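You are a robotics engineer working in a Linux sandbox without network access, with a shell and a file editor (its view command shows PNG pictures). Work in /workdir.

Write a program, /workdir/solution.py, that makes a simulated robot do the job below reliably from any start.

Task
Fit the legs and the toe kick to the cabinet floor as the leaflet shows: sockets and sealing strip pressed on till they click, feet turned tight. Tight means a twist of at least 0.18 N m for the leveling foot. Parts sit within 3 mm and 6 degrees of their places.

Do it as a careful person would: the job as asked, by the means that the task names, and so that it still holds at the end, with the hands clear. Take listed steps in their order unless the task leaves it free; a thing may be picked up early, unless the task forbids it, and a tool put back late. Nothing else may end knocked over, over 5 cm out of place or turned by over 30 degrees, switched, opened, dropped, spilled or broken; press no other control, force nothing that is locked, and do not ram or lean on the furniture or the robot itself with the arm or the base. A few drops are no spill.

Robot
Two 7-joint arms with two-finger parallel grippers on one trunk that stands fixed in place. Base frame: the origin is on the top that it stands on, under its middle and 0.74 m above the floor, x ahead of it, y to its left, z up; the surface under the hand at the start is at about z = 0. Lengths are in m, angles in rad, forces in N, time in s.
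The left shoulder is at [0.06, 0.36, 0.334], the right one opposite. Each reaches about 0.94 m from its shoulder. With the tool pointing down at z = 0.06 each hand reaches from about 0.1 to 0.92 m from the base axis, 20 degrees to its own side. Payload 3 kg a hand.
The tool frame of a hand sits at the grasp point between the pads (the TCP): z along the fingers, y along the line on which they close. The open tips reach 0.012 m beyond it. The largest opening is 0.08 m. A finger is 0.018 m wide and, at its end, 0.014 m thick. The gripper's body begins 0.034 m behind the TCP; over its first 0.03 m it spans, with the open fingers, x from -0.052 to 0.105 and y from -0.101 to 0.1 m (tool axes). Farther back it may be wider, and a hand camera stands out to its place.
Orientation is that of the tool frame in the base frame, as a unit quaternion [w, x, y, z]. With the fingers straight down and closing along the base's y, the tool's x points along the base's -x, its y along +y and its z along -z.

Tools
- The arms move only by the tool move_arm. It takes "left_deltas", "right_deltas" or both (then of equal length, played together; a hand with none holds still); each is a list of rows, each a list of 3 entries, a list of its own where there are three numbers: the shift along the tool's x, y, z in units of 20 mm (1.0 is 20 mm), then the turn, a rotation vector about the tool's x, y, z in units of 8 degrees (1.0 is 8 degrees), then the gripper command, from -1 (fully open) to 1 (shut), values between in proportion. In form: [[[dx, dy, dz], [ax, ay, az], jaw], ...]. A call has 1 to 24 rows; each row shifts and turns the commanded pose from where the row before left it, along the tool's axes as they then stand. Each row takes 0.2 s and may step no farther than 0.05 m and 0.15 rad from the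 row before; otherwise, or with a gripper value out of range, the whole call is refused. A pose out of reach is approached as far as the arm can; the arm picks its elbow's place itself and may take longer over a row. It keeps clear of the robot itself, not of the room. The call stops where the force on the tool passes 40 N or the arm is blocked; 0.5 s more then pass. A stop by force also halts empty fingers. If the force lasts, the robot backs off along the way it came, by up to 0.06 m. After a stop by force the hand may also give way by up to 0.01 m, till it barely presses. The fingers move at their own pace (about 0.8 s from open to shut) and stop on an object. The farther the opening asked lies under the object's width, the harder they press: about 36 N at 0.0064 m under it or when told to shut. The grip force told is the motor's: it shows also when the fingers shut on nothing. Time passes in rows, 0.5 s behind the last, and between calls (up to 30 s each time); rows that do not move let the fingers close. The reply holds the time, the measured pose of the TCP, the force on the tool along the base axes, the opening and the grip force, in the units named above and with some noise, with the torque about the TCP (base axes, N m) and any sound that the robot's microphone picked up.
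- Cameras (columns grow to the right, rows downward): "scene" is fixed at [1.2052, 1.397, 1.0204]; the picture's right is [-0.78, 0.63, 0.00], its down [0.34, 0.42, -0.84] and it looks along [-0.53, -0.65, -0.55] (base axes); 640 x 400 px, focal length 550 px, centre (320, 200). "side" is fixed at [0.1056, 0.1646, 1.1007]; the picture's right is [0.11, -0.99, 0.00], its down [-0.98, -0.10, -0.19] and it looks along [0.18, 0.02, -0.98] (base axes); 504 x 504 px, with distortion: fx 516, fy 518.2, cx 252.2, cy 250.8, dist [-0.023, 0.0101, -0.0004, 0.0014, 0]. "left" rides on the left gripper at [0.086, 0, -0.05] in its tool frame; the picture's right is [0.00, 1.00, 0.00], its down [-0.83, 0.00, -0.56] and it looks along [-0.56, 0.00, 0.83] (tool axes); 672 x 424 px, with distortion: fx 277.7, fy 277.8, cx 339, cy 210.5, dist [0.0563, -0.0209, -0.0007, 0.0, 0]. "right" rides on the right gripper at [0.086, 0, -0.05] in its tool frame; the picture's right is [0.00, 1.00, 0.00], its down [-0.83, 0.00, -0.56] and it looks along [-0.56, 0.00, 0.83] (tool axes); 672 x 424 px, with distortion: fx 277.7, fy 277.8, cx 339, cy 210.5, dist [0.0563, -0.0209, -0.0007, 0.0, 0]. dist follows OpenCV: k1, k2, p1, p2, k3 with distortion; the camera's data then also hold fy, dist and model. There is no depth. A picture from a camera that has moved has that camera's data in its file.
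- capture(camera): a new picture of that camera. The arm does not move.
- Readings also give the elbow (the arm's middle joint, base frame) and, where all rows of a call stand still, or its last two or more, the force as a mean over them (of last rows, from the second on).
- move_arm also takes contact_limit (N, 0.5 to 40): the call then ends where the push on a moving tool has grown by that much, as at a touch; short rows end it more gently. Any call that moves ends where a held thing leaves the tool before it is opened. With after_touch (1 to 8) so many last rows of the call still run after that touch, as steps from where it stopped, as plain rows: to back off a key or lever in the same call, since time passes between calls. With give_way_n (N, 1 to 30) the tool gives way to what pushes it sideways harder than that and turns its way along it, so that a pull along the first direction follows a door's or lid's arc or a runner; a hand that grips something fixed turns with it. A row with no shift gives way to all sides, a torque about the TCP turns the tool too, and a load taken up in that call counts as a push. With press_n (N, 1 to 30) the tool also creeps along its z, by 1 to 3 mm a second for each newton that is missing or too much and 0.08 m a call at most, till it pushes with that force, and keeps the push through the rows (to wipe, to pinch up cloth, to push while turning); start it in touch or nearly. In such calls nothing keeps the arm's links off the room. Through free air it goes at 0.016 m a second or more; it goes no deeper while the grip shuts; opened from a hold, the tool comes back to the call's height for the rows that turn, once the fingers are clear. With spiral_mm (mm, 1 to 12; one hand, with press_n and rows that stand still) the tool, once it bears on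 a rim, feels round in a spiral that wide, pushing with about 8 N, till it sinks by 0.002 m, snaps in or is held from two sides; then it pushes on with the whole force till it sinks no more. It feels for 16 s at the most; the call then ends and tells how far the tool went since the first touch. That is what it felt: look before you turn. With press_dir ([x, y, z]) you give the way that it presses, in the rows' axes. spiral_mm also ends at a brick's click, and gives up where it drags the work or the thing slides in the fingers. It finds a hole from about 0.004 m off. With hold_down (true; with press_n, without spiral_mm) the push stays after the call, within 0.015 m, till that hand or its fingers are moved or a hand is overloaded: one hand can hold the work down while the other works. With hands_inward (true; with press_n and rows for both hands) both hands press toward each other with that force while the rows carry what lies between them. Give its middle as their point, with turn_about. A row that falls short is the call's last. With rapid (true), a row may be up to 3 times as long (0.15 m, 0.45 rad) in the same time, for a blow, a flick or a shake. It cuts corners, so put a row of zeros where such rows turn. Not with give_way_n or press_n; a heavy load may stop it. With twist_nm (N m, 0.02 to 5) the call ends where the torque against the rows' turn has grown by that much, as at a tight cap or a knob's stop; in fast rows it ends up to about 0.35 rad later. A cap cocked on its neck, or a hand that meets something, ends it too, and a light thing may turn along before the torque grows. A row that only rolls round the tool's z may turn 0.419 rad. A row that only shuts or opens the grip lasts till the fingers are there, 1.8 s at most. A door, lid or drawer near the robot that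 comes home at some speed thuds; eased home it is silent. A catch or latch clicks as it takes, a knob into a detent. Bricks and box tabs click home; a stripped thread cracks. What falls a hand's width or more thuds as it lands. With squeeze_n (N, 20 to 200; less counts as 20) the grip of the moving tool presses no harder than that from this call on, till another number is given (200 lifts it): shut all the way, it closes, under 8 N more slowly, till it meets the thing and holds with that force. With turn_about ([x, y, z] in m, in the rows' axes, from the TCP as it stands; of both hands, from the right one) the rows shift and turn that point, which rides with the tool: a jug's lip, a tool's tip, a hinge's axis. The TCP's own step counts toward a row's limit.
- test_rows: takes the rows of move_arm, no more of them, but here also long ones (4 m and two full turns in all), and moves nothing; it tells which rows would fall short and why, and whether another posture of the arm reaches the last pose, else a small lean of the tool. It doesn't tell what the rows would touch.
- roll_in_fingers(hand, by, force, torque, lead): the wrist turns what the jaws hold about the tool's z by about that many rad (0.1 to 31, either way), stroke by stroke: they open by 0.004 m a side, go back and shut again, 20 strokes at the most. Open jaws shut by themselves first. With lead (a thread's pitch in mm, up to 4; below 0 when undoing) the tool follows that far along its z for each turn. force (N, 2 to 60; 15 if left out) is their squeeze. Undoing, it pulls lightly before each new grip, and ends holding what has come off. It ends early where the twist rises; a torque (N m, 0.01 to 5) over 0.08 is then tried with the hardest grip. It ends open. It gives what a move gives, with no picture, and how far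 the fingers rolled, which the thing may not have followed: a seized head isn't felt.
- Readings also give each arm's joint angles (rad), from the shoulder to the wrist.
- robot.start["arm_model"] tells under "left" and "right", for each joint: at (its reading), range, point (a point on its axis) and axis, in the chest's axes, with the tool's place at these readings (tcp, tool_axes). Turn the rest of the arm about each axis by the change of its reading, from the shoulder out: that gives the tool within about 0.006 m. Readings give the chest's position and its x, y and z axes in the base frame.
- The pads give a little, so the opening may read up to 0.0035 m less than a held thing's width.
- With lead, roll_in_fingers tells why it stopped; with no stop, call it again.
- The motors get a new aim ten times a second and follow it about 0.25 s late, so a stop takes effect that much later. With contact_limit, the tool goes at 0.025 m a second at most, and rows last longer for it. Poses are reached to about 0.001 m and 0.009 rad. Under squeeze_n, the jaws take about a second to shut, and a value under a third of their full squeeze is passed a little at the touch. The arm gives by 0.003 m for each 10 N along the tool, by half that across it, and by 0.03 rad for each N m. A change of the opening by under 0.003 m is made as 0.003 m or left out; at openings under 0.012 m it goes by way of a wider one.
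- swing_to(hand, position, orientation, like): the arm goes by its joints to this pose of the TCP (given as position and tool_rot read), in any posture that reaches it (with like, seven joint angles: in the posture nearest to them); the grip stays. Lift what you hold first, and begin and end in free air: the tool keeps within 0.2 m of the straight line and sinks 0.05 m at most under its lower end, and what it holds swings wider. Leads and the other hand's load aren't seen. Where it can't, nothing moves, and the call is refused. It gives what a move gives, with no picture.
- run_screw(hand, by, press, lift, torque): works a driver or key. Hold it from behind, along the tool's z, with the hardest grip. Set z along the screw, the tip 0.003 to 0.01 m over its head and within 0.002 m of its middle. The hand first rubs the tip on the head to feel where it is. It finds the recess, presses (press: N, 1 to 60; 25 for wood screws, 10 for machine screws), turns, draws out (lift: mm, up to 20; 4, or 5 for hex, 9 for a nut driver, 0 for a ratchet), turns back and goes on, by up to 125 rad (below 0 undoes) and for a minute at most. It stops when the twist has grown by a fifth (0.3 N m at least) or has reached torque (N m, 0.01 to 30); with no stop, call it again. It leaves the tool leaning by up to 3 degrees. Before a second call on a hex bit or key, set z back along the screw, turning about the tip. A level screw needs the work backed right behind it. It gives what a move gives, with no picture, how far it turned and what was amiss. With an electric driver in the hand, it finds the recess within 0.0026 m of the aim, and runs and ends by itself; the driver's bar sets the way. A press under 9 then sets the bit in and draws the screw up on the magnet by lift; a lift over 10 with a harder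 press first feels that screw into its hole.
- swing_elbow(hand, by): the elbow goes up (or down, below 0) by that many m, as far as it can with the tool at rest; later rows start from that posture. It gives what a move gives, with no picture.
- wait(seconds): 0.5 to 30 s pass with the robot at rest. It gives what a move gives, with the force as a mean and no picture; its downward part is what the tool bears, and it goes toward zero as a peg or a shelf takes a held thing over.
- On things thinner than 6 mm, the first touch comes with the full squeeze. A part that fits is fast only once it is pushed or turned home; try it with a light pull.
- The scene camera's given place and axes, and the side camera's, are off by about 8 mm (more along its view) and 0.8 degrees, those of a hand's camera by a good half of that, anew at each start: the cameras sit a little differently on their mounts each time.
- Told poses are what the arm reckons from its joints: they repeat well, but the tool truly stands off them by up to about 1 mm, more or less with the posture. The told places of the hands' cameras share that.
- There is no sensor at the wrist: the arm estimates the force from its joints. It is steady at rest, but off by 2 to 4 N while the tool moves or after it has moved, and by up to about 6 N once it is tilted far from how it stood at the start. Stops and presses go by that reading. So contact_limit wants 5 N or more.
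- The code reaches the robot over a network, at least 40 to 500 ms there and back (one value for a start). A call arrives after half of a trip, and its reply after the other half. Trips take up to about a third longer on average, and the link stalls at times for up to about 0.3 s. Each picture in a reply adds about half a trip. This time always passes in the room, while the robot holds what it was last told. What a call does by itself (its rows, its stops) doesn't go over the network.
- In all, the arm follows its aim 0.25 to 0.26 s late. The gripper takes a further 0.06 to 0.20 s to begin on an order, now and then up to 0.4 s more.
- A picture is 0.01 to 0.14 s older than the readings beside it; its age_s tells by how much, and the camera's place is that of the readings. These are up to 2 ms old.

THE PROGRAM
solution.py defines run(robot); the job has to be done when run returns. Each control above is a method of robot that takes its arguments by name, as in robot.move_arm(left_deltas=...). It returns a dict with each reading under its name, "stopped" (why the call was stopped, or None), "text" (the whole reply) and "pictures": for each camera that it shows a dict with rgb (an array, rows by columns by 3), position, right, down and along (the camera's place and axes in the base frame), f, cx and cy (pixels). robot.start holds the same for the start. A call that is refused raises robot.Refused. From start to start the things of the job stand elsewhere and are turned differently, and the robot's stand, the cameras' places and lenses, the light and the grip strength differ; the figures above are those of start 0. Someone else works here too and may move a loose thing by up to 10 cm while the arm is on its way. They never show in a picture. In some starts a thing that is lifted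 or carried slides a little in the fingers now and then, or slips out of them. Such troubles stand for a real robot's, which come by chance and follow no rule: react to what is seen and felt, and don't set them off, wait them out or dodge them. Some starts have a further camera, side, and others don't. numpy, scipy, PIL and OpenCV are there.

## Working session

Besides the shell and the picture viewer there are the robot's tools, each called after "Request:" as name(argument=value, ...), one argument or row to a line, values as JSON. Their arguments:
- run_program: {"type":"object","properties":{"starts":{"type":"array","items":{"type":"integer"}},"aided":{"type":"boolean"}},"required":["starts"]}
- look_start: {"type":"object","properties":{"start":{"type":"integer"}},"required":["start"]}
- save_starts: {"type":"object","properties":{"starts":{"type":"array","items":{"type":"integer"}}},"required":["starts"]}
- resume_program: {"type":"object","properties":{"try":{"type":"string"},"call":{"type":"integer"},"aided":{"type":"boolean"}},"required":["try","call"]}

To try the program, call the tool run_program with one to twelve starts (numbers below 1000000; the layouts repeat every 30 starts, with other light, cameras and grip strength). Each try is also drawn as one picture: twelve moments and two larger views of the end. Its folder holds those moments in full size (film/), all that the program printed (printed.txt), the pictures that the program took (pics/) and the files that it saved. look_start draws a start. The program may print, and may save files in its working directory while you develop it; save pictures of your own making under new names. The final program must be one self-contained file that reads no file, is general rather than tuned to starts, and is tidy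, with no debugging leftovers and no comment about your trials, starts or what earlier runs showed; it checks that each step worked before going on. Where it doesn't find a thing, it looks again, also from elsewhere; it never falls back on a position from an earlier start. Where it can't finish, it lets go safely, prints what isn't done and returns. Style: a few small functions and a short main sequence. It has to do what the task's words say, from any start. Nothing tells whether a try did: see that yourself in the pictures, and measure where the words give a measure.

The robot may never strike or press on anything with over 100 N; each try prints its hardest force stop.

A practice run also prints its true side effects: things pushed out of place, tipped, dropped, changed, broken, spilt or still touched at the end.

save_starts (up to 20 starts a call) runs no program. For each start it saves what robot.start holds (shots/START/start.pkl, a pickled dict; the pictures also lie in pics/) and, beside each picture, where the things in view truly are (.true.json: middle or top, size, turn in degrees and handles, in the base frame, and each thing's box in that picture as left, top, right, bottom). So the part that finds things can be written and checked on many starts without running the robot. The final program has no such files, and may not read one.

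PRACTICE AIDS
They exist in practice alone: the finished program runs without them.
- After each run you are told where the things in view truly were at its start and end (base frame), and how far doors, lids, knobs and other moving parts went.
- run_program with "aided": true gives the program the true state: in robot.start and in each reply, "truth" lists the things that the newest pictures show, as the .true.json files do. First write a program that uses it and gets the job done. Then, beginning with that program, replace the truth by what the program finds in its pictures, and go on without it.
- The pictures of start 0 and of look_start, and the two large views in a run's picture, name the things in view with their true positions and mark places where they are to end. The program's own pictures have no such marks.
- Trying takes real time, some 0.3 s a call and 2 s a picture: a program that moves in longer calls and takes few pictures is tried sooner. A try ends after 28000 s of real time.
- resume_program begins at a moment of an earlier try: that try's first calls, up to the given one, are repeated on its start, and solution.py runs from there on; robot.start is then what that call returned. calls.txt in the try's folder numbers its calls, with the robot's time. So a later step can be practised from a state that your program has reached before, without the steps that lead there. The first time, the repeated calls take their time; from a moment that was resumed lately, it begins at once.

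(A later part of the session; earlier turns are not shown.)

Request:
run_program(
  starts=[0,2,7,8,9,11,12,14,15,18,33,44],
  aided=true,
)

```text
start 0: the program ran to its end; ended at 1863 s after 845 calls; force stops 0; side effects: none; picture: runs/076_start0/film.png
truly, at the start (base frame, m): leg tube middle [0.26, 0.54, 0.038], turned 0.0 degrees; leg tube middle [0.325, 0.54, 0.038], turned 0.0 degrees; leg tube middle [0.39, 0.54, 0.038], turned 0.0 degrees; leg tube middle [0.455, 0.54, 0.038], turned 0.0 degrees; toe kick clip middle [0.313, 0.615, 0.012], turned -90.0 degrees; toe kick clip middle [0.437, 0.611, 0.012], turned -78.0 degrees; toe kick middle [0.38, -0.146, 0.046], turned -180.0 degrees; vent grille middle [0.597, 0.553, 0.025], turned 0.0 degrees; leg socket middle [0.26, 0.46, 0.023], turned 0.0 degrees; leveling foot middle [0.255, -0.06, 0.022], turned 0.0 degrees; leg socket middle [0.325, 0.46, 0.023], turned 0.0 degrees; leveling foot middle [0.332, -0.06, 0.022], turned 0.0 degrees; leg socket middle [0.39, 0.46, 0.023], turned 0.0 degrees; leveling foot middle [0.409, -0.06, 0.022], turned 0.0 degrees; leg socket middle [0.455, 0.46, 0.023], turned 0.0 degrees; leveling foot middle [0.486, -0.06, 0.022], turned 0.0 degrees
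truly, at the end (base frame, m): leg tube middle [0.263, 0.295, 0.061], turned 26.0 degrees; leg tube middle [0.423, 0.295, 0.061], turned -150.0 degrees; leg tube middle [0.263, 0.095, 0.061], turned -10.0 degrees; leg tube middle [0.423, 0.095, 0.06], turned -26.0 degrees; toe kick clip middle [0.432, 0.295, 0.057], turned -91.0 degrees; toe kick clip middle [0.432, 0.095, 0.057], turned -90.0 degrees; toe kick middle [0.534, 0.108, 0.037], turned -91.0 degrees; vent grille middle [0.597, 0.553, 0.025], turned 0.0 degrees; leg socket middle [0.263, 0.295, 0.026], turned -69.0 degrees; leveling foot middle [0.263, 0.295, 0.1], turned 101.0 degrees; leg socket middle [0.423, 0.295, 0.026], turned 43.0 degrees; leveling foot middle [0.423, 0.295, 0.1], turned -75.0 degrees; leg socket middle [0.263, 0.095, 0.026], turned -76.0 degrees; leveling foot middle [0.263, 0.095, 0.1], turned 95.0 degrees; leg socket middle [0.423, 0.095, 0.026], turned -98.0 degrees; leveling foot middle [0.423, 0.095, 0.1], turned 71.0 degrees
fit_kick: dropped
fit_kick: no toe kick lies where it can be taken
fit_kick: no toe kick lies where it can be taken
FAILED time is up

start 2: the program ran to its end; ended at 1736 s after 938 calls; force stops 0; side effects: none; picture: runs/076_start2/film.png
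truly, at the start (base frame, m): leg tube middle [0.26, 0.54, 0.038], turned 0.0 degrees; leg tube middle [0.325, 0.54, 0.038], turned 0.0 degrees; leg tube middle [0.39, 0.54, 0.038], turned 0.0 degrees; leg tube middle [0.455, 0.54, 0.038], turned 0.0 degrees; toe kick clip middle [0.281, 0.62, 0.012], turned -92.0 degrees; toe kick clip middle [0.442, 0.626, 0.012], turned -86.0 degrees; toe kick middle [0.38, -0.146, 0.046], turned -180.0 degrees; vent grille middle [0.55, 0.583, 0.025], turned -36.0 degrees; leg socket middle [0.26, 0.46, 0.023], turned 0.0 degrees; leveling foot middle [0.255, -0.06, 0.022], turned 0.0 degrees; leg socket middle [0.325, 0.46, 0.023], turned 0.0 degrees; leveling foot middle [0.332, -0.06, 0.022], turned 0.0 degrees; leg socket middle [0.39, 0.46, 0.023], turned 0.0 degrees; leveling foot middle [0.409, -0.06, 0.022], turned 0.0 degrees; leg socket middle [0.455, 0.46, 0.023], turned 0.0 degrees; leveling foot middle [0.486, -0.06, 0.022], turned 0.0 degrees
truly, at the end (base frame, m): leg tube middle [0.263, 0.295, 0.061], turned 44.0 degrees; leg tube middle [0.423, 0.295, 0.061], turned 120.0 degrees; leg tube middle [0.263, 0.095, 0.061], turned -118.0 degrees; leg tube middle [0.423, 0.095, 0.061], turned 104.0 degrees; toe kick clip middle [0.432, 0.295, 0.057], turned -87.0 degrees; toe kick clip middle [0.432, 0.096, 0.057], turned -88.0 degrees; toe kick middle [0.462, 0.196, 0.064], turned -90.0 degrees; vent grille middle [0.467, 0.196, 0.084], turned -90.0 degrees; leg socket middle [0.263, 0.295, 0.026], turned -66.0 degrees; leveling foot middle [0.263, 0.295, 0.1], turned 123.0 degrees; leg socket middle [0.423, 0.295, 0.026], turned 44.0 degrees; leveling foot middle [0.423, 0.295, 0.1], turned -77.0 degrees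; leg socket middle [0.263, 0.095, 0.026], turned -143.0 degrees; leveling foot middle [0.263, 0.095, 0.1], turned 107.0 degrees; leg socket middle [0.423, 0.095, 0.026], turned -62.0 degrees; leveling foot middle [0.423, 0.095, 0.1], turned 119.0 degrees
fit_socket: the left arm stopped: stopped (left hand): the held thing left the tool; the commanded pose is now the measured one
fit_kick: dropped
DONE real 3416

start 7: the program ran to its end; ended at 1474 s after 847 calls; force stops 0; side effects: none; picture: runs/076_start7/film.png
truly, at the start (base frame, m): leg tube middle [0.26, 0.54, 0.038], turned 0.0 degrees; leg tube middle [0.325, 0.54, 0.038], turned 0.0 degrees; leg tube middle [0.39, 0.54, 0.038], turned 0.0 degrees; leg tube middle [0.455, 0.54, 0.038], turned 0.0 degrees; toe kick clip middle [0.261, 0.595, 0.012], turned -93.0 degrees; toe kick clip middle [0.448, 0.616, 0.012], turned -109.0 degrees; toe kick middle [0.38, -0.146, 0.046], turned -180.0 degrees; vent grille middle [0.619, 0.537, 0.025], turned 13.0 degrees; leg socket middle [0.26, 0.46, 0.023], turned 0.0 degrees; leveling foot middle [0.255, -0.06, 0.022], turned 0.0 degrees; leg socket middle [0.325, 0.46, 0.023], turned 0.0 degrees; leveling foot middle [0.332, -0.06, 0.022], turned 0.0 degrees; leg socket middle [0.39, 0.46, 0.023], turned 0.0 degrees; leveling foot middle [0.409, -0.06, 0.022], turned 0.0 degrees; leg socket middle [0.455, 0.46, 0.023], turned 0.0 degrees; leveling foot middle [0.486, -0.06, 0.022], turned 0.0 degrees
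truly, at the end (base frame, m): leg tube middle [0.263, 0.295, 0.061], turned 28.0 degrees; leg tube middle [0.423, 0.295, 0.06], turned -144.0 degrees; leg tube middle [0.263, 0.095, 0.061], turned -10.0 degrees; leg tube middle [0.423, 0.095, 0.061], turned 30.0 degrees; toe kick clip middle [0.432, 0.295, 0.057], turned -90.0 degrees; toe kick clip middle [0.431, 0.09, 0.057], turned -123.0 degrees; toe kick middle [0.469, 0.195, 0.064], turned 90.0 degrees; vent grille middle [0.466, 0.195, 0.084], turned -90.0 degrees; leg socket middle [0.263, 0.295, 0.026], turned -68.0 degrees; leveling foot middle [0.263, 0.296, 0.1], turned 103.0 degrees; leg socket middle [0.423, 0.295, 0.026], turned 43.0 degrees; leveling foot middle [0.423, 0.295, 0.1], turned -70.0 degrees; leg socket middle [0.263, 0.095, 0.026], turned 30.0 degrees; leveling foot middle [0.263, 0.095, 0.1], turned 110.0 degrees; leg socket middle [0.423, 0.095, 0.026], turned -136.0 degrees; leveling foot middle [0.423, 0.095, 0.1], turned 98.0 degrees
fit_kick: dropped
DONE real 2913

start 8: the program ran to its end; ended at 1830 s after 860 calls; force stops 0; side effects: none; picture: runs/076_start8/film.png
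truly, at the start (base frame, m): leg tube middle [0.26, 0.54, 0.038], turned 0.0 degrees; leg tube middle [0.325, 0.54, 0.038], turned 0.0 degrees; leg tube middle [0.39, 0.54, 0.038], turned 0.0 degrees; leg tube middle [0.455, 0.54, 0.038], turned 0.0 degrees; toe kick clip middle [0.295, 0.6, 0.012], turned -106.0 degrees; toe kick clip middle [0.413, 0.606, 0.012], turned -77.0 degrees; toe kick middle [0.38, -0.146, 0.046], turned -180.0 degrees; vent grille middle [0.537, 0.608, 0.025], turned -11.0 degrees; leg socket middle [0.26, 0.46, 0.023], turned 0.0 degrees; leveling foot middle [0.255, -0.06, 0.022], turned 0.0 degrees; leg socket middle [0.325, 0.46, 0.023], turned 0.0 degrees; leveling foot middle [0.332, -0.06, 0.022], turned 0.0 degrees; leg socket middle [0.39, 0.46, 0.023], turned 0.0 degrees; leveling foot middle [0.409, -0.06, 0.022], turned 0.0 degrees; leg socket middle [0.455, 0.46, 0.023], turned 0.0 degrees; leveling foot middle [0.486, -0.06, 0.022], turned 0.0 degrees
truly, at the end (base frame, m): leg tube middle [0.263, 0.295, 0.061], turned 48.0 degrees; leg tube middle [0.423, 0.295, 0.061], turned 146.0 degrees; leg tube middle [0.263, 0.095, 0.061], turned 72.0 degrees; leg tube middle [0.423, 0.095, 0.061], turned -44.0 degrees; toe kick clip middle [0.432, 0.295, 0.057], turned -90.0 degrees; toe kick clip middle [0.432, 0.095, 0.057], turned -91.0 degrees; toe kick middle [0.492, 0.039, 0.028], turned -99.0 degrees; vent grille middle [0.537, 0.608, 0.025], turned -11.0 degrees; leg socket middle [0.263, 0.295, 0.026], turned -68.0 degrees; leveling foot middle [0.263, 0.295, 0.1], turned 124.0 degrees; leg socket middle [0.423, 0.295, 0.026], turned 44.0 degrees; leveling foot middle [0.423, 0.295, 0.1], turned -57.0 degrees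; leg socket middle [0.263, 0.095, 0.026], turned -76.0 degrees; leveling foot middle [0.263, 0.095, 0.1], turned 123.0 degrees; leg socket middle [0.423, 0.095, 0.026], turned -165.0 degrees; leveling foot middle [0.423, 0.095, 0.1], turned 120.0 degrees
fit_kick: dropped
fit_kick: no toe kick lies where it can be taken
fit_kick: no toe kick lies where it can be taken
fit_kick: no toe kick lies where it can be taken
FAILED time is up

start 9: the program ran to its end; ended at 1669 s after 900 calls; force stops 0; side effects: plinth strip is still touched; picture: runs/076_start9/film.png
truly, at the start (base frame, m): leg tube middle [0.26, 0.54, 0.038], turned 0.0 degrees; leg tube middle [0.325, 0.54, 0.038], turned 0.0 degrees; leg tube middle [0.39, 0.54, 0.038], turned 0.0 degrees; leg tube middle [0.455, 0.54, 0.038], turned 0.0 degrees; toe kick clip middle [0.259, 0.616, 0.012], turned -72.0 degrees; toe kick clip middle [0.34, 0.624, 0.012], turned -91.0 degrees; toe kick middle [0.38, -0.146, 0.046], turned -180.0 degrees; vent grille middle [0.604, 0.516, 0.025], turned -17.0 degrees; leg socket middle [0.26, 0.46, 0.023], turned 0.0 degrees; leveling foot middle [0.255, -0.06, 0.022], turned 0.0 degrees; leg socket middle [0.325, 0.46, 0.023], turned 0.0 degrees; leveling foot middle [0.332, -0.06, 0.022], turned 0.0 degrees; leg socket middle [0.39, 0.46, 0.023], turned 0.0 degrees; leveling foot middle [0.409, -0.06, 0.022], turned 0.0 degrees; leg socket middle [0.455, 0.46, 0.023], turned 0.0 degrees; leveling foot middle [0.486, -0.06, 0.022], turned 0.0 degrees
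truly, at the end (base frame, m): leg tube middle [0.263, 0.295, 0.061], turned 37.0 degrees; leg tube middle [0.423, 0.295, 0.06], turned 119.0 degrees; leg tube middle [0.263, 0.095, 0.061], turned -88.0 degrees; leg tube middle [0.423, 0.095, 0.061], turned 63.0 degrees; toe kick clip middle [0.432, 0.295, 0.057], turned -89.0 degrees; toe kick clip middle [0.432, 0.095, 0.057], turned -89.0 degrees; toe kick middle [0.462, 0.197, 0.064], turned -90.0 degrees; vent grille middle [0.466, 0.196, 0.084], turned -90.0 degrees; leg socket middle [0.263, 0.295, 0.026], turned -68.0 degrees; leveling foot middle [0.263, 0.295, 0.1], turned 112.0 degrees; leg socket middle [0.423, 0.295, 0.026], turned 44.0 degrees; leveling foot middle [0.423, 0.295, 0.1], turned -92.0 degrees; leg socket middle [0.263, 0.095, 0.026], turned -75.0 degrees; leveling foot middle [0.263, 0.095, 0.1], turned 99.0 degrees; leg socket middle [0.423, 0.095, 0.026], turned -136.0 degrees; leveling foot middle [0.423, 0.095, 0.1], turned 108.0 degrees
fit_strip: dropped
fit_strip: no sealing strip lies where it can be taken
fit_strip: the right arm stopped: out of reach
fit_strip: the left arm stopped: out of reach
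fit_strip: the left arm stopped: out of reach
fit_strip: the right arm stopped: out of reach
fit_strip: the left arm stopped: out of reach
fit_strip: the left arm stopped: out of reach
FAILED 30 fit_strip

start 11: the program ran to its end; ended at 1441 s after 808 calls; force stops 0; side effects: none; picture: runs/076_start11/film.png
truly, at the start (base frame, m): leg tube middle [0.26, 0.54, 0.038], turned 0.0 degrees; leg tube middle [0.325, 0.54, 0.038], turned 0.0 degrees; leg tube middle [0.39, 0.54, 0.038], turned 0.0 degrees; leg tube middle [0.455, 0.54, 0.038], turned 0.0 degrees; toe kick clip middle [0.307, 0.627, 0.012], turned -102.0 degrees; toe kick clip middle [0.5, 0.6, 0.012], turned -62.0 degrees; toe kick middle [0.38, -0.146, 0.046], turned -180.0 degrees; vent grille middle [0.617, 0.571, 0.025], turned -27.0 degrees; leg socket middle [0.26, 0.46, 0.023], turned 0.0 degrees; leveling foot middle [0.255, -0.06, 0.022], turned 0.0 degrees; leg socket middle [0.325, 0.46, 0.023], turned 0.0 degrees; leveling foot middle [0.332, -0.06, 0.022], turned 0.0 degrees; leg socket middle [0.39, 0.46, 0.023], turned 0.0 degrees; leveling foot middle [0.409, -0.06, 0.022], turned 0.0 degrees; leg socket middle [0.455, 0.46, 0.023], turned 0.0 degrees; leveling foot middle [0.486, -0.06, 0.022], turned 0.0 degrees
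truly, at the end (base frame, m): leg tube middle [0.263, 0.295, 0.061], turned 27.0 degrees; leg tube middle [0.423, 0.295, 0.061], turned 116.0 degrees; leg tube middle [0.263, 0.095, 0.061], turned 8.0 degrees; leg tube middle [0.423, 0.095, 0.061], turned 41.0 degrees; toe kick clip middle [0.432, 0.295, 0.057], turned -89.0 degrees; toe kick clip middle [0.432, 0.095, 0.057], turned -90.0 degrees; toe kick middle [0.462, 0.196, 0.064], turned -90.0 degrees; vent grille middle [0.466, 0.195, 0.084], turned -90.0 degrees; leg socket middle [0.263, 0.295, 0.026], turned -68.0 degrees; leveling foot middle [0.264, 0.295, 0.1], turned 102.0 degrees; leg socket middle [0.423, 0.295, 0.026], turned 34.0 degrees; leveling foot middle [0.423, 0.295, 0.1], turned -87.0 degrees; leg socket middle [0.263, 0.095, 0.026], turned -75.0 degrees; leveling foot middle [0.263, 0.095, 0.1], turned 105.0 degrees; leg socket middle [0.423, 0.095, 0.026], turned -167.0 degrees; leveling foot middle [0.423, 0.095, 0.1], turned 118.0 degrees
fit_socket: the left arm stopped: stopped in row 4 (left hand): the held thing left the tool; the commanded pose is now the measur
fit_strip: dropped
fit_strip: the sealing strip lies where it cannot be taken
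fit_strip: the sealing strip lies where it cannot be taken
fit_strip: the sealing strip lies where it cannot be taken
fit_strip: the sealing strip lies where it cannot be taken
fit_strip: the sealing strip lies where it cannot be taken
fit_strip: the sealing strip lies where it cannot be taken
fit_strip: the sealing strip lies where it cannot be taken
FAILED 30 fit_strip

start 12: the program ran to its end; ended at 1763 s after 864 calls; force stops 0; side effects: none; picture: runs/076_start12/film.png
truly, at the start (base frame, m): leg tube middle [0.26, 0.54, 0.038], turned 0.0 degrees; leg tube middle [0.325, 0.54, 0.038], turned 0.0 degrees; leg tube middle [0.39, 0.54, 0.038], turned 0.0 degrees; leg tube middle [0.455, 0.54, 0.038], turned 0.0 degrees; toe kick clip middle [0.253, 0.617, 0.012], turned -74.0 degrees; toe kick clip middle [0.4, 0.619, 0.012], turned -102.0 degrees; toe kick middle [0.38, -0.146, 0.046], turned -180.0 degrees; vent grille middle [0.545, 0.616, 0.025], turned -11.0 degrees; leg socket middle [0.26, 0.46, 0.023], turned 0.0 degrees; leveling foot middle [0.255, -0.06, 0.022], turned 0.0 degrees; leg socket middle [0.325, 0.46, 0.023], turned 0.0 degrees; leveling foot middle [0.332, -0.06, 0.022], turned 0.0 degrees; leg socket middle [0.39, 0.46, 0.023], turned 0.0 degrees; leveling foot middle [0.409, -0.06, 0.022], turned 0.0 degrees; leg socket middle [0.455, 0.46, 0.023], turned 0.0 degrees; leveling foot middle [0.486, -0.06, 0.022], turned 0.0 degrees
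truly, at the end (base frame, m): leg tube middle [0.263, 0.295, 0.061], turned 31.0 degrees; leg tube middle [0.423, 0.295, 0.061], turned 119.0 degrees; leg tube middle [0.263, 0.095, 0.061], turned -52.0 degrees; leg tube middle [0.422, 0.095, 0.061], turned 46.0 degrees; toe kick clip middle [0.432, 0.295, 0.057], turned -89.0 degrees; toe kick clip middle [0.431, 0.095, 0.057], turned -89.0 degrees; toe kick middle [0.462, 0.195, 0.064], turned -90.0 degrees; vent grille middle [0.466, 0.195, 0.084], turned -90.0 degrees; leg socket middle [0.263, 0.295, 0.026], turned -69.0 degrees; leveling foot middle [0.263, 0.295, 0.1], turned 107.0 degrees; leg socket middle [0.423, 0.295, 0.026], turned 43.0 degrees; leveling foot middle [0.423, 0.295, 0.1], turned -115.0 degrees; leg socket middle [0.263, 0.095, 0.026], turned 67.0 degrees; leveling foot middle [0.263, 0.095, 0.1], turned 105.0 degrees; leg socket middle [0.423, 0.095, 0.026], turned -58.0 degrees; leveling foot middle [0.422, 0.095, 0.1], turned 99.0 degrees
fit_socket: the left arm stopped: stopped (left hand): the held thing left the tool; the commanded pose is now the measured one
fit_grille: the left arm stopped: stopped in row 4 (left hand): the held thing left the tool; the commanded pose is now the measur
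fit_strip: dropped
fit_strip: the sealing strip lies where it cannot be taken
fit_strip: the sealing strip lies where it cannot be taken
fit_strip: the sealing strip lies where it cannot be taken
fit_strip: the sealing strip lies where it cannot be taken
fit_strip: the sealing strip lies where it cannot be taken
fit_strip: the sealing strip lies where it cannot be taken
fit_strip: the sealing strip lies where it cannot be taken
FAILED 30 fit_strip

start 14: the program ran to its end; ended at 1958 s after 937 calls; force stops 2, the hardest at 40 N; side effects: none; picture: runs/076_start14/film.png
truly, at the start (base frame, m): leg tube middle [0.26, 0.54, 0.038], turned 0.0 degrees; leg tube middle [0.325, 0.54, 0.038], turned 0.0 degrees; leg tube middle [0.39, 0.54, 0.038], turned 0.0 degrees; leg tube middle [0.455, 0.54, 0.038], turned 0.0 degrees; toe kick clip middle [0.265, 0.615, 0.012], turned -84.0 degrees; toe kick clip middle [0.341, 0.626, 0.012], turned -79.0 degrees; toe kick middle [0.38, -0.146, 0.046], turned -180.0 degrees; vent grille middle [0.591, 0.566, 0.025], turned 22.0 degrees; leg socket middle [0.26, 0.46, 0.023], turned 0.0 degrees; leveling foot middle [0.255, -0.06, 0.022], turned 0.0 degrees; leg socket middle [0.325, 0.46, 0.023], turned 0.0 degrees; leveling foot middle [0.332, -0.06, 0.022], turned 0.0 degrees; leg socket middle [0.39, 0.46, 0.023], turned 0.0 degrees; leveling foot middle [0.409, -0.06, 0.022], turned 0.0 degrees; leg socket middle [0.455, 0.46, 0.023], turned 0.0 degrees; leveling foot middle [0.486, -0.06, 0.022], turned 0.0 degrees
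truly, at the end (base frame, m): leg tube middle [0.263, 0.295, 0.061], turned 50.0 degrees; leg tube middle [0.423, 0.295, 0.061], turned 141.0 degrees; leg tube middle [0.263, 0.095, 0.061], turned -81.0 degrees; leg tube middle [0.422, 0.095, 0.061], turned 37.0 degrees; toe kick clip middle [0.432, 0.295, 0.057], turned -89.0 degrees; toe kick clip middle [0.431, 0.095, 0.057], turned -89.0 degrees; toe kick middle [0.462, 0.196, 0.064], turned -90.0 degrees; vent grille middle [0.466, 0.196, 0.084], turned 90.0 degrees; leg socket middle [0.263, 0.295, 0.026], turned -68.0 degrees; leveling foot middle [0.263, 0.295, 0.1], turned 125.0 degrees; leg socket middle [0.423, 0.295, 0.026], turned 43.0 degrees; leveling foot middle [0.423, 0.295, 0.1], turned -62.0 degrees; leg socket middle [0.263, 0.095, 0.026], turned -76.0 degrees; leveling foot middle [0.263, 0.095, 0.1], turned 107.0 degrees; leg socket middle [0.423, 0.095, 0.026], turned -166.0 degrees; leveling foot middle [0.422, 0.095, 0.1], turned 103.0 degrees
fit_grille: the left arm stopped: stopped in row 6 (left hand): the force on the tool passed its limit at 40 N (the readings are f
fit_grille: the left arm stopped: stopped in row 6 (left hand): the force on the tool passed its limit at 40 N (the readings are f
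fit_strip: dropped
fit_strip: no sealing strip lies where it can be taken
fit_strip: the left arm stopped: out of reach
FAILED time is up

start 15: the program ran to its end; ended at 1396 s after 760 calls; force stops 0; side effects: none; picture: runs/076_start15/film.png
truly, at the start (base frame, m): leg tube middle [0.26, 0.54, 0.038], turned 0.0 degrees; leg tube middle [0.325, 0.54, 0.038], turned 0.0 degrees; leg tube middle [0.39, 0.54, 0.038], turned 0.0 degrees; leg tube middle [0.455, 0.54, 0.038], turned 0.0 degrees; toe kick clip middle [0.316, 0.599, 0.012], turned -75.0 degrees; toe kick clip middle [0.398, 0.605, 0.012], turned -79.0 degrees; toe kick middle [0.38, -0.146, 0.046], turned -180.0 degrees; vent grille middle [0.56, 0.57, 0.025], turned 29.0 degrees; leg socket middle [0.26, 0.46, 0.023], turned 0.0 degrees; leveling foot middle [0.255, -0.06, 0.022], turned 0.0 degrees; leg socket middle [0.325, 0.46, 0.023], turned 0.0 degrees; leveling foot middle [0.332, -0.06, 0.022], turned 0.0 degrees; leg socket middle [0.39, 0.46, 0.023], turned 0.0 degrees; leveling foot middle [0.409, -0.06, 0.022], turned 0.0 degrees; leg socket middle [0.455, 0.46, 0.023], turned 0.0 degrees; leveling foot middle [0.486, -0.06, 0.022], turned 0.0 degrees
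truly, at the end (base frame, m): leg tube middle [0.263, 0.295, 0.061], turned 27.0 degrees; leg tube middle [0.423, 0.295, 0.061], turned -60.0 degrees; leg tube middle [0.263, 0.095, 0.061], turned 93.0 degrees; leg tube middle [0.423, 0.095, 0.061], turned 33.0 degrees; toe kick clip middle [0.432, 0.295, 0.057], turned -90.0 degrees; toe kick clip middle [0.432, 0.095, 0.057], turned -90.0 degrees; toe kick middle [0.462, 0.195, 0.064], turned -90.0 degrees; vent grille middle [0.537, 0.087, 0.009], turned 96.0 degrees; leg socket middle [0.263, 0.295, 0.026], turned -68.0 degrees; leveling foot middle [0.263, 0.295, 0.1], turned 102.0 degrees; leg socket middle [0.423, 0.295, 0.026], turned 44.0 degrees; leveling foot middle [0.423, 0.295, 0.1], turned -89.0 degrees; leg socket middle [0.263, 0.095, 0.026], turned -76.0 degrees; leveling foot middle [0.263, 0.095, 0.1], turned 108.0 degrees; leg socket middle [0.423, 0.095, 0.026], turned 6.0 degrees; leveling foot middle [0.423, 0.095, 0.1], turned 93.0 degrees
fit_grille: dropped
fit_grille: the grille lies where it cannot be taken
fit_grille: the grille lies where it cannot be taken
fit_grille: the grille lies where it cannot be taken
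fit_grille: the grille lies where it cannot be taken
fit_grille: the grille lies where it cannot be taken
fit_grille: the grille lies where it cannot be taken
fit_grille: the grille lies where it cannot be taken
FAILED 28 fit_grille

start 18: the program ran to its end; ended at 1861 s after 914 calls; force stops 0; side effects: none; picture: runs/076_start18/film.png
truly, at the start (base frame, m): leg tube middle [0.26, 0.54, 0.038], turned 0.0 degrees; leg tube middle [0.325, 0.54, 0.038], turned 0.0 degrees; leg tube middle [0.39, 0.54, 0.038], turned 0.0 degrees; leg tube middle [0.455, 0.54, 0.038], turned 0.0 degrees; toe kick clip middle [0.224, 0.617, 0.012], turned -111.0 degrees; toe kick clip middle [0.417, 0.607, 0.012], turned -71.0 degrees; toe kick middle [0.38, -0.146, 0.046], turned -180.0 degrees; vent grille middle [0.553, 0.628, 0.025], turned -11.0 degrees; leg socket middle [0.26, 0.46, 0.023], turned 0.0 degrees; leveling foot middle [0.255, -0.06, 0.022], turned 0.0 degrees; leg socket middle [0.325, 0.46, 0.023], turned 0.0 degrees; leveling foot middle [0.332, -0.06, 0.022], turned 0.0 degrees; leg socket middle [0.39, 0.46, 0.023], turned 0.0 degrees; leveling foot middle [0.409, -0.06, 0.022], turned 0.0 degrees; leg socket middle [0.455, 0.46, 0.023], turned 0.0 degrees; leveling foot middle [0.486, -0.06, 0.022], turned 0.0 degrees
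truly, at the end (base frame, m): leg tube middle [0.263, 0.295, 0.061], turned 49.0 degrees; leg tube middle [0.423, 0.295, 0.06], turned -59.0 degrees; leg tube middle [0.263, 0.095, 0.061], turned 143.0 degrees; leg tube middle [0.422, 0.095, 0.061], turned 65.0 degrees; toe kick clip middle [0.432, 0.295, 0.057], turned -90.0 degrees; toe kick clip middle [0.432, 0.095, 0.057], turned -90.0 degrees; toe kick middle [0.461, 0.195, 0.064], turned -90.0 degrees; vent grille middle [0.524, 0.309, 0.025], turned -62.0 degrees; leg socket middle [0.263, 0.295, 0.026], turned -68.0 degrees; leveling foot middle [0.263, 0.295, 0.1], turned 124.0 degrees; leg socket middle [0.423, 0.295, 0.026], turned 44.0 degrees; leveling foot middle [0.423, 0.295, 0.1], turned -89.0 degrees; leg socket middle [0.263, 0.095, 0.026], turned -31.0 degrees; leveling foot middle [0.263, 0.095, 0.1], turned 99.0 degrees; leg socket middle [0.423, 0.095, 0.026], turned 82.0 degrees; leveling foot middle [0.422, 0.095, 0.1], turned 88.0 degrees
fit_grille: dropped
fit_grille: no grille lies where it can be taken
fit_grille: the fingers did not close on the grille
FAILED time is up

start 33: the program ran to its end; ended at 1609 s after 768 calls; force stops 0; side effects: none; picture: runs/076_start33/film.png
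truly, at the start (base frame, m): leg tube middle [0.26, 0.54, 0.038], turned 0.0 degrees; leg tube middle [0.325, 0.54, 0.038], turned 0.0 degrees; leg tube middle [0.39, 0.54, 0.038], turned 0.0 degrees; leg tube middle [0.455, 0.54, 0.038], turned 0.0 degrees; toe kick clip middle [0.169, 0.543, 0.012], turned -76.0 degrees; toe kick clip middle [0.361, 0.602, 0.012], turned -90.0 degrees; toe kick middle [0.38, -0.146, 0.046], turned -180.0 degrees; vent grille middle [0.564, 0.597, 0.025], turned 6.0 degrees; leg socket middle [0.26, 0.46, 0.023], turned 0.0 degrees; leveling foot middle [0.255, -0.06, 0.022], turned 0.0 degrees; leg socket middle [0.325, 0.46, 0.023], turned 0.0 degrees; leveling foot middle [0.332, -0.06, 0.022], turned 0.0 degrees; leg socket middle [0.39, 0.46, 0.023], turned 0.0 degrees; leveling foot middle [0.409, -0.06, 0.022], turned 0.0 degrees; leg socket middle [0.455, 0.46, 0.023], turned 0.0 degrees; leveling foot middle [0.486, -0.06, 0.022], turned 0.0 degrees
truly, at the end (base frame, m): leg tube middle [0.264, 0.295, 0.061], turned 26.0 degrees; leg tube middle [0.423, 0.295, 0.06], turned 127.0 degrees; leg tube middle [0.263, 0.095, 0.061], turned -74.0 degrees; leg tube middle [0.423, 0.095, 0.061], turned 91.0 degrees; toe kick clip middle [0.432, 0.295, 0.057], turned -90.0 degrees; toe kick clip middle [0.432, 0.095, 0.057], turned -90.0 degrees; toe kick middle [0.462, 0.196, 0.064], turned -90.0 degrees; vent grille middle [0.511, 0.193, 0.016], turned 92.0 degrees; leg socket middle [0.263, 0.295, 0.026], turned -68.0 degrees; leveling foot middle [0.264, 0.295, 0.1], turned 101.0 degrees; leg socket middle [0.423, 0.295, 0.026], turned 44.0 degrees; leveling foot middle [0.423, 0.295, 0.1], turned -75.0 degrees;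 leg socket middle [0.263, 0.095, 0.026], turned 29.0 degrees; leveling foot middle [0.263, 0.095, 0.1], turned 114.0 degrees; leg socket middle [0.423, 0.095, 0.026], turned -98.0 degrees; leveling foot middle [0.423, 0.095, 0.1], turned 105.0 degrees
fit_grille: dropped
fit_grille: the grille lies where it cannot be taken
fit_grille: the grille lies where it cannot be taken
fit_grille: the grille lies where it cannot be taken
fit_grille: the grille lies where it cannot be taken
fit_grille: the grille lies where it cannot be taken
fit_grille: the grille lies where it cannot be taken
fit_grille: the grille lies where it cannot be taken
FAILED 28 fit_grille

start 44: the program ran to its end; ended at 1790 s after 839 calls; force stops 0; side effects: none; picture: runs/076_start44/film.png
truly, at the start (base frame, m): leg tube middle [0.26, 0.54, 0.038], turned 0.0 degrees; leg tube middle [0.325, 0.54, 0.038], turned 0.0 degrees; leg tube middle [0.39, 0.54, 0.038], turned 0.0 degrees; leg tube middle [0.455, 0.54, 0.038], turned 0.0 degrees; toe kick clip middle [0.265, 0.615, 0.012], turned -84.0 degrees; toe kick clip middle [0.341, 0.626, 0.012], turned -79.0 degrees; toe kick middle [0.38, -0.146, 0.046], turned -180.0 degrees; vent grille middle [0.591, 0.566, 0.025], turned 22.0 degrees; leg socket middle [0.26, 0.46, 0.023], turned 0.0 degrees; leveling foot middle [0.255, -0.06, 0.022], turned 0.0 degrees; leg socket middle [0.325, 0.46, 0.023], turned 0.0 degrees; leveling foot middle [0.332, -0.06, 0.022], turned 0.0 degrees; leg socket middle [0.39, 0.46, 0.023], turned 0.0 degrees; leveling foot middle [0.409, -0.06, 0.022], turned 0.0 degrees; leg socket middle [0.455, 0.46, 0.023], turned 0.0 degrees; leveling foot middle [0.486, -0.06, 0.022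], turned 0.0 degrees
truly, at the end (base frame, m): leg tube middle [0.263, 0.295, 0.061], turned 57.0 degrees; leg tube middle [0.423, 0.295, 0.06], turned -115.0 degrees; leg tube middle [0.263, 0.096, 0.061], turned -121.0 degrees; leg tube middle [0.423, 0.095, 0.061], turned 77.0 degrees; toe kick clip middle [0.432, 0.295, 0.057], turned -89.0 degrees; toe kick clip middle [0.432, 0.095, 0.057], turned -89.0 degrees; toe kick middle [0.463, 0.195, 0.064], turned -90.0 degrees; vent grille middle [0.467, 0.195, 0.084], turned -90.0 degrees; leg socket middle [0.263, 0.295, 0.026], turned -68.0 degrees; leveling foot middle [0.263, 0.295, 0.1], turned 134.0 degrees; leg socket middle [0.423, 0.295, 0.026], turned 44.0 degrees; leveling foot middle [0.423, 0.295, 0.1], turned -70.0 degrees; leg socket middle [0.263, 0.095, 0.026], turned -76.0 degrees; leveling foot middle [0.263, 0.096, 0.1], turned 119.0 degrees; leg socket middle [0.423, 0.095, 0.026], turned -16.0 degrees; leveling foot middle [0.423, 0.095, 0.1], turned 117.0 degrees
fit_tube: dropped
DONE real 3258
```

```bash
cd /workdir/runs; for s in 0 8 7 2; do echo "== $s"; awk '/^DROP/{f=1} f' 076_start$s/log.txt | grep -av "^    \(clip\|{\|grip\)" | cut -c1-175 | awk '!seen[$0]++' | head -11; done
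```

```text
== 0
DROP toe kick [466. 156. 154.] 77.2 t0.1 [5.6 9.6 0. ] real 2478
fit_kick: dropped
   p62 strays [[510.0, 80.0], [514.0, 112.0], [510.0, -20.0], [510.0, 232.0]]
   p68 lying toe kick 6 views at [510.  80.  25.] 0.33 [490.7 109.6  20.9] axis [8.7 0.1 5. ] tilt 60 TRUE [0.534, 0.108, 0.037] y-91.0 t69 z[0.0, 0.073]
    sealing strip [ 380.5 -214.8   12. ] 0.1 t0.0 
fit_kick: no toe kick lies where it can be taken
   p74 strays [[514.0, -20.0], [514.0, 108.0], [514.0, 80.0], [510.0, 236.0]]
   p80 lying toe kick 6 views at [514. -20.  25.] 0.43 [492.6 109.2  19.9] axis [ 8.7 -0.   5. ] tilt 60 TRUE [0.534, 0.108, 0.037] y-91.0 t69 z[0.0, 0.073]
   p85 lying toe kick 5 views at [514. 108.  25.] 0.38 [492.3 107.3  19.3] axis [ 8.7 -0.   5. ] tilt 60 TRUE [0.534, 0.108, 0.037] y-91.0 t69 z[0.0, 0.073]
    sealing strip [ 380.2 -214.8   12. ] 0.0 t0.0 
   p91 strays [[514.0, -20.0], [514.0, 64.0], [514.0, 88.0], [510.0, 232.0]]
== 8
DROP toe kick [444.2  16.9 152.1] 40.0 t0.5 [10.8 18.6  0. ] real 2267
    #673 move_arm ['heard: thud']
fit_kick: dropped
   p62 strays [[478.0, -80.0], [494.0, 136.0], [502.0, 160.0], [230.0, 332.0]]
   p68 lying toe kick 6 views at [478. -80.  25.] 0.49 [ 371.5 -212.5   19. ] axis [-0.  -5.2  8.5] tilt 31 TRUE [0.492, 0.039, 0.028] y-99.0 t76 z[-0.008, 0.063]
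    sealing strip [ 379.9 -215.1   12. ] -0.0 t0.0 
fit_kick: no toe kick lies where it can be taken
   p74 strays [[478.0, -72.0], [510.0, -12.0], [498.0, 136.0], [50.0, -280.0]]
   p80 lying toe kick 6 views at [478. -72.  25.] 0.41 [ 375.4 -211.5   19.5] axis [-0.  -5.7  8.2] tilt 35 TRUE [0.492, 0.039, 0.028] y-99.0 t76 z[-0.008, 0.063]
   p86 lying toe kick 6 views at [510. -12.  25.] 0.44 [ 397.7 -222.2   17. ] axis [-0.   8.8  4.7] tilt 62 TRUE [0.492, 0.039, 0.028] y-99.0 t76 z[-0.008, 0.063]
    sealing strip [ 380.2 -215.2   12. ] 0.0 t0.0 
== 7
DROP toe kick [438.8   2.9 149.7] 36.2 t0.7 [ 6.4 11.1  0. ] real 2335
    #680 move_arm ['heard: thud']
fit_kick: dropped
   p62 strays [[362.0, -52.0], [434.0, -12.0], [506.0, 112.0], [230.0, 332.0]]
   p68 lying toe kick 6 views at [362. -52.  25.] 0.87 [474.4  -2.5  32.8] axis [-7.5  6.6  0. ] tilt 90 TRUE [0.44, 0.028, 0.029] y-131.0 t90 z[0.017, 0.041]
    sealing strip [ 379.9 -215.2   12. ] -0.0 t0.0 
    toe kick [474.4  -2.5  32.8] -58.6 t89.8 TRUE [0.44, 0.028, 0.029] y-131.0 t90 z[0.017, 0.041]
   hand_over cpu 281
   pick FALLEN [450.1   5.6  37. ] -131.5 t0.2 w 0.047 ease 1.04 to -131 ease -0.09
   p69 take toe kick 0.92 d [-0.8 -0.3  0. ] [0. 0. 0.] -> [473.6  -2.8  32.8] -58.6 t89.8 TRUE [0.44, 0.028, 0.029] y-131.0 t90 z[0.017, 0.041]
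   pick  [349.9  94.7 326. ] -0.1 t0.0 w 0.012 ease 1.05 to 90 ease -0.04
== 2
DROP toe kick [409.5 -79.2 152.6] 16.6 t0.5 [ 9.  15.5  0. ] real 2423
    #720 move_arm ['heard: thud']
fit_kick: dropped
   p76 strays [[446.0, -132.0], [406.0, -140.0], [310.0, -152.0], [582.0, -144.0]]
   p82 lying toe kick 6 views at [ 446. -132.   25.] 0.84 [ 432.1 -112.9    9.3] axis [ 1.9 -9.1  3.7] tilt 68 TRUE [0.44, -0.154, 0.031] y-168.0 t68 z[0.0, 0.062]
    sealing strip [ 377.9 -219.1   12. ] -1.7 t0.0 
    toe kick [ 432.1 -112.9    9.3] 16.5 t68.1 TRUE [0.44, -0.154, 0.031] y-168.0 t68 z[0.0, 0.062]
   drag cpu 320
    sink 0.0 off [0.3 0.3 0. ] f [-1.3 -0.6  6.1]
   p88 lying toe kick 6 views at [ 490.6 -154.8   26.5] 0.85 [ 457.9 -106.    11.3] axis [ 1.7 -9.3  3.2] tilt 71 TRUE [0.466, -0.148, 0.03] y-169.0 t71 z[0.0, 0.061]
   drag cpu 366
```

```bash
cd /workdir/runs; echo "== 14 grille"; awk '/^STEP 28/{f=1} /^STEP 29/{f=0} f' 076_start14/log.txt | cut -c1-200; echo "== 44 grille"; awk '/^STEP 28/{f=1} /^STEP 29/{f=0} f' 076_start44/log.txt | cut -c1-200
```

```text
== 14 grille
STEP 28 fit_grille call 702 real 2416 cpu 208
   pick  [590.  564.7  44. ] -117.4 t0.0 w 0.017 ease 1.03 to -90 ease 1.04
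    #707 move_arm ['stopped in row 6 (left hand): the force on the tool passed its limit at 40 N (the readings are from after the stop); the commanded pose is now the measured one']
fit_grille: the left arm stopped: stopped in row 6 (left hand): the force on the tool passed its limit at 40 N (the readings are from after the stop); the commanded pose is now the measured one
    grille [589.7 564.9   0. ] 22.5 t0.0 TRUE [0.591, 0.566, 0.025] y22.0 t0 z[0.0, 0.051]
    {'socket': 0, 'tube': 0, 'clip': 0, 'grille': 1}
   pick  [589.7 564.9  44. ] -117.5 t0.0 w 0.017 ease 1.02 to -90 ease 1.04
    #722 move_arm ['stopped in row 6 (left hand): the force on the tool passed its limit at 40 N (the readings are from after the stop); the commanded pose is now the measured one']
fit_grille: the left arm stopped: stopped in row 6 (left hand): the force on the tool passed its limit at 40 N (the readings are from after the stop); the commanded pose is now the measured one
    grille [589.9 564.8   0. ] 22.4 t0.0 TRUE [0.591, 0.566, 0.025] y22.0 t0 z[0.0, 0.051]
    {'socket': 0, 'tube': 0, 'clip': 0, 'grille': 1}
   pick  [613.1 574.3  44. ] -117.6 t0.0 w 0.017 ease 1.04 to -90 ease 1.04
   p68 take grille 0.52 d [1.1 1.6 0. ] [0.  0.  0.8] -> [591.  566.4   0. ] 23.1 t0.0 TRUE [0.591, 0.566, 0.025] y22.0 t0 z[0.0, 0.051]
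    grip 16.1 44.3
   p69 held grille 0.64 d [-0.1 -2.3 -0.6] [-0. -0.  0.] -> [429.1 193.  143.4] -90.4 t0.2 TRUE [0.43, 0.194, 0.17] y90.0 t1 z[0.144, 0.195]
   p69 offer toe kick 0.77 d [-1.   0.3  0. ] [0.  0.  0.1] -> [464.3 195.4  18. ] 90.0 t0.0 TRUE [0.461, 0.195, 0.064] y-90.0 t0 z[0.018, 0.11]
    sink -1.1 off [ 0.7 -0.1 -1.1] f [-2.3  0.2 16.3]
== 44 grille
STEP 28 fit_grille call 748 real 2975 cpu 259
   pick  [591.2 565.2  44. ] 62.6 t0.0 w 0.017 ease 1.04 to -90 ease 1.04
   p73 take grille 0.60 d [-0.5  0.5  0. ] [ 0.   0.  -0.4] -> [590.7 565.7   0. ] 22.2 t0.0 TRUE [0.591, 0.566, 0.025] y22.0 t0 z[0.0, 0.051]
    grip 16.1 42.9
   p74 held grille 0.87 d [ 0.7 -3.  -0.8] [-0.  0. -0.] -> [430.9 192.1 143. ] -90.2 t0.2 TRUE [0.43, 0.192, 0.17] y-90.0 t0 z[0.144, 0.195]
   p74 offer toe kick 0.81 d [0. 1. 0.] [ 0.   0.  -0.2] -> [465.9 195.6  18. ] 89.6 t0.0 TRUE [0.462, 0.195, 0.064] y-90.0 t0 z[0.018, 0.11]
    sink -1.4 off [ 1.2  0.  -1.4] f [ 0.1 -0.3 13.7]
```

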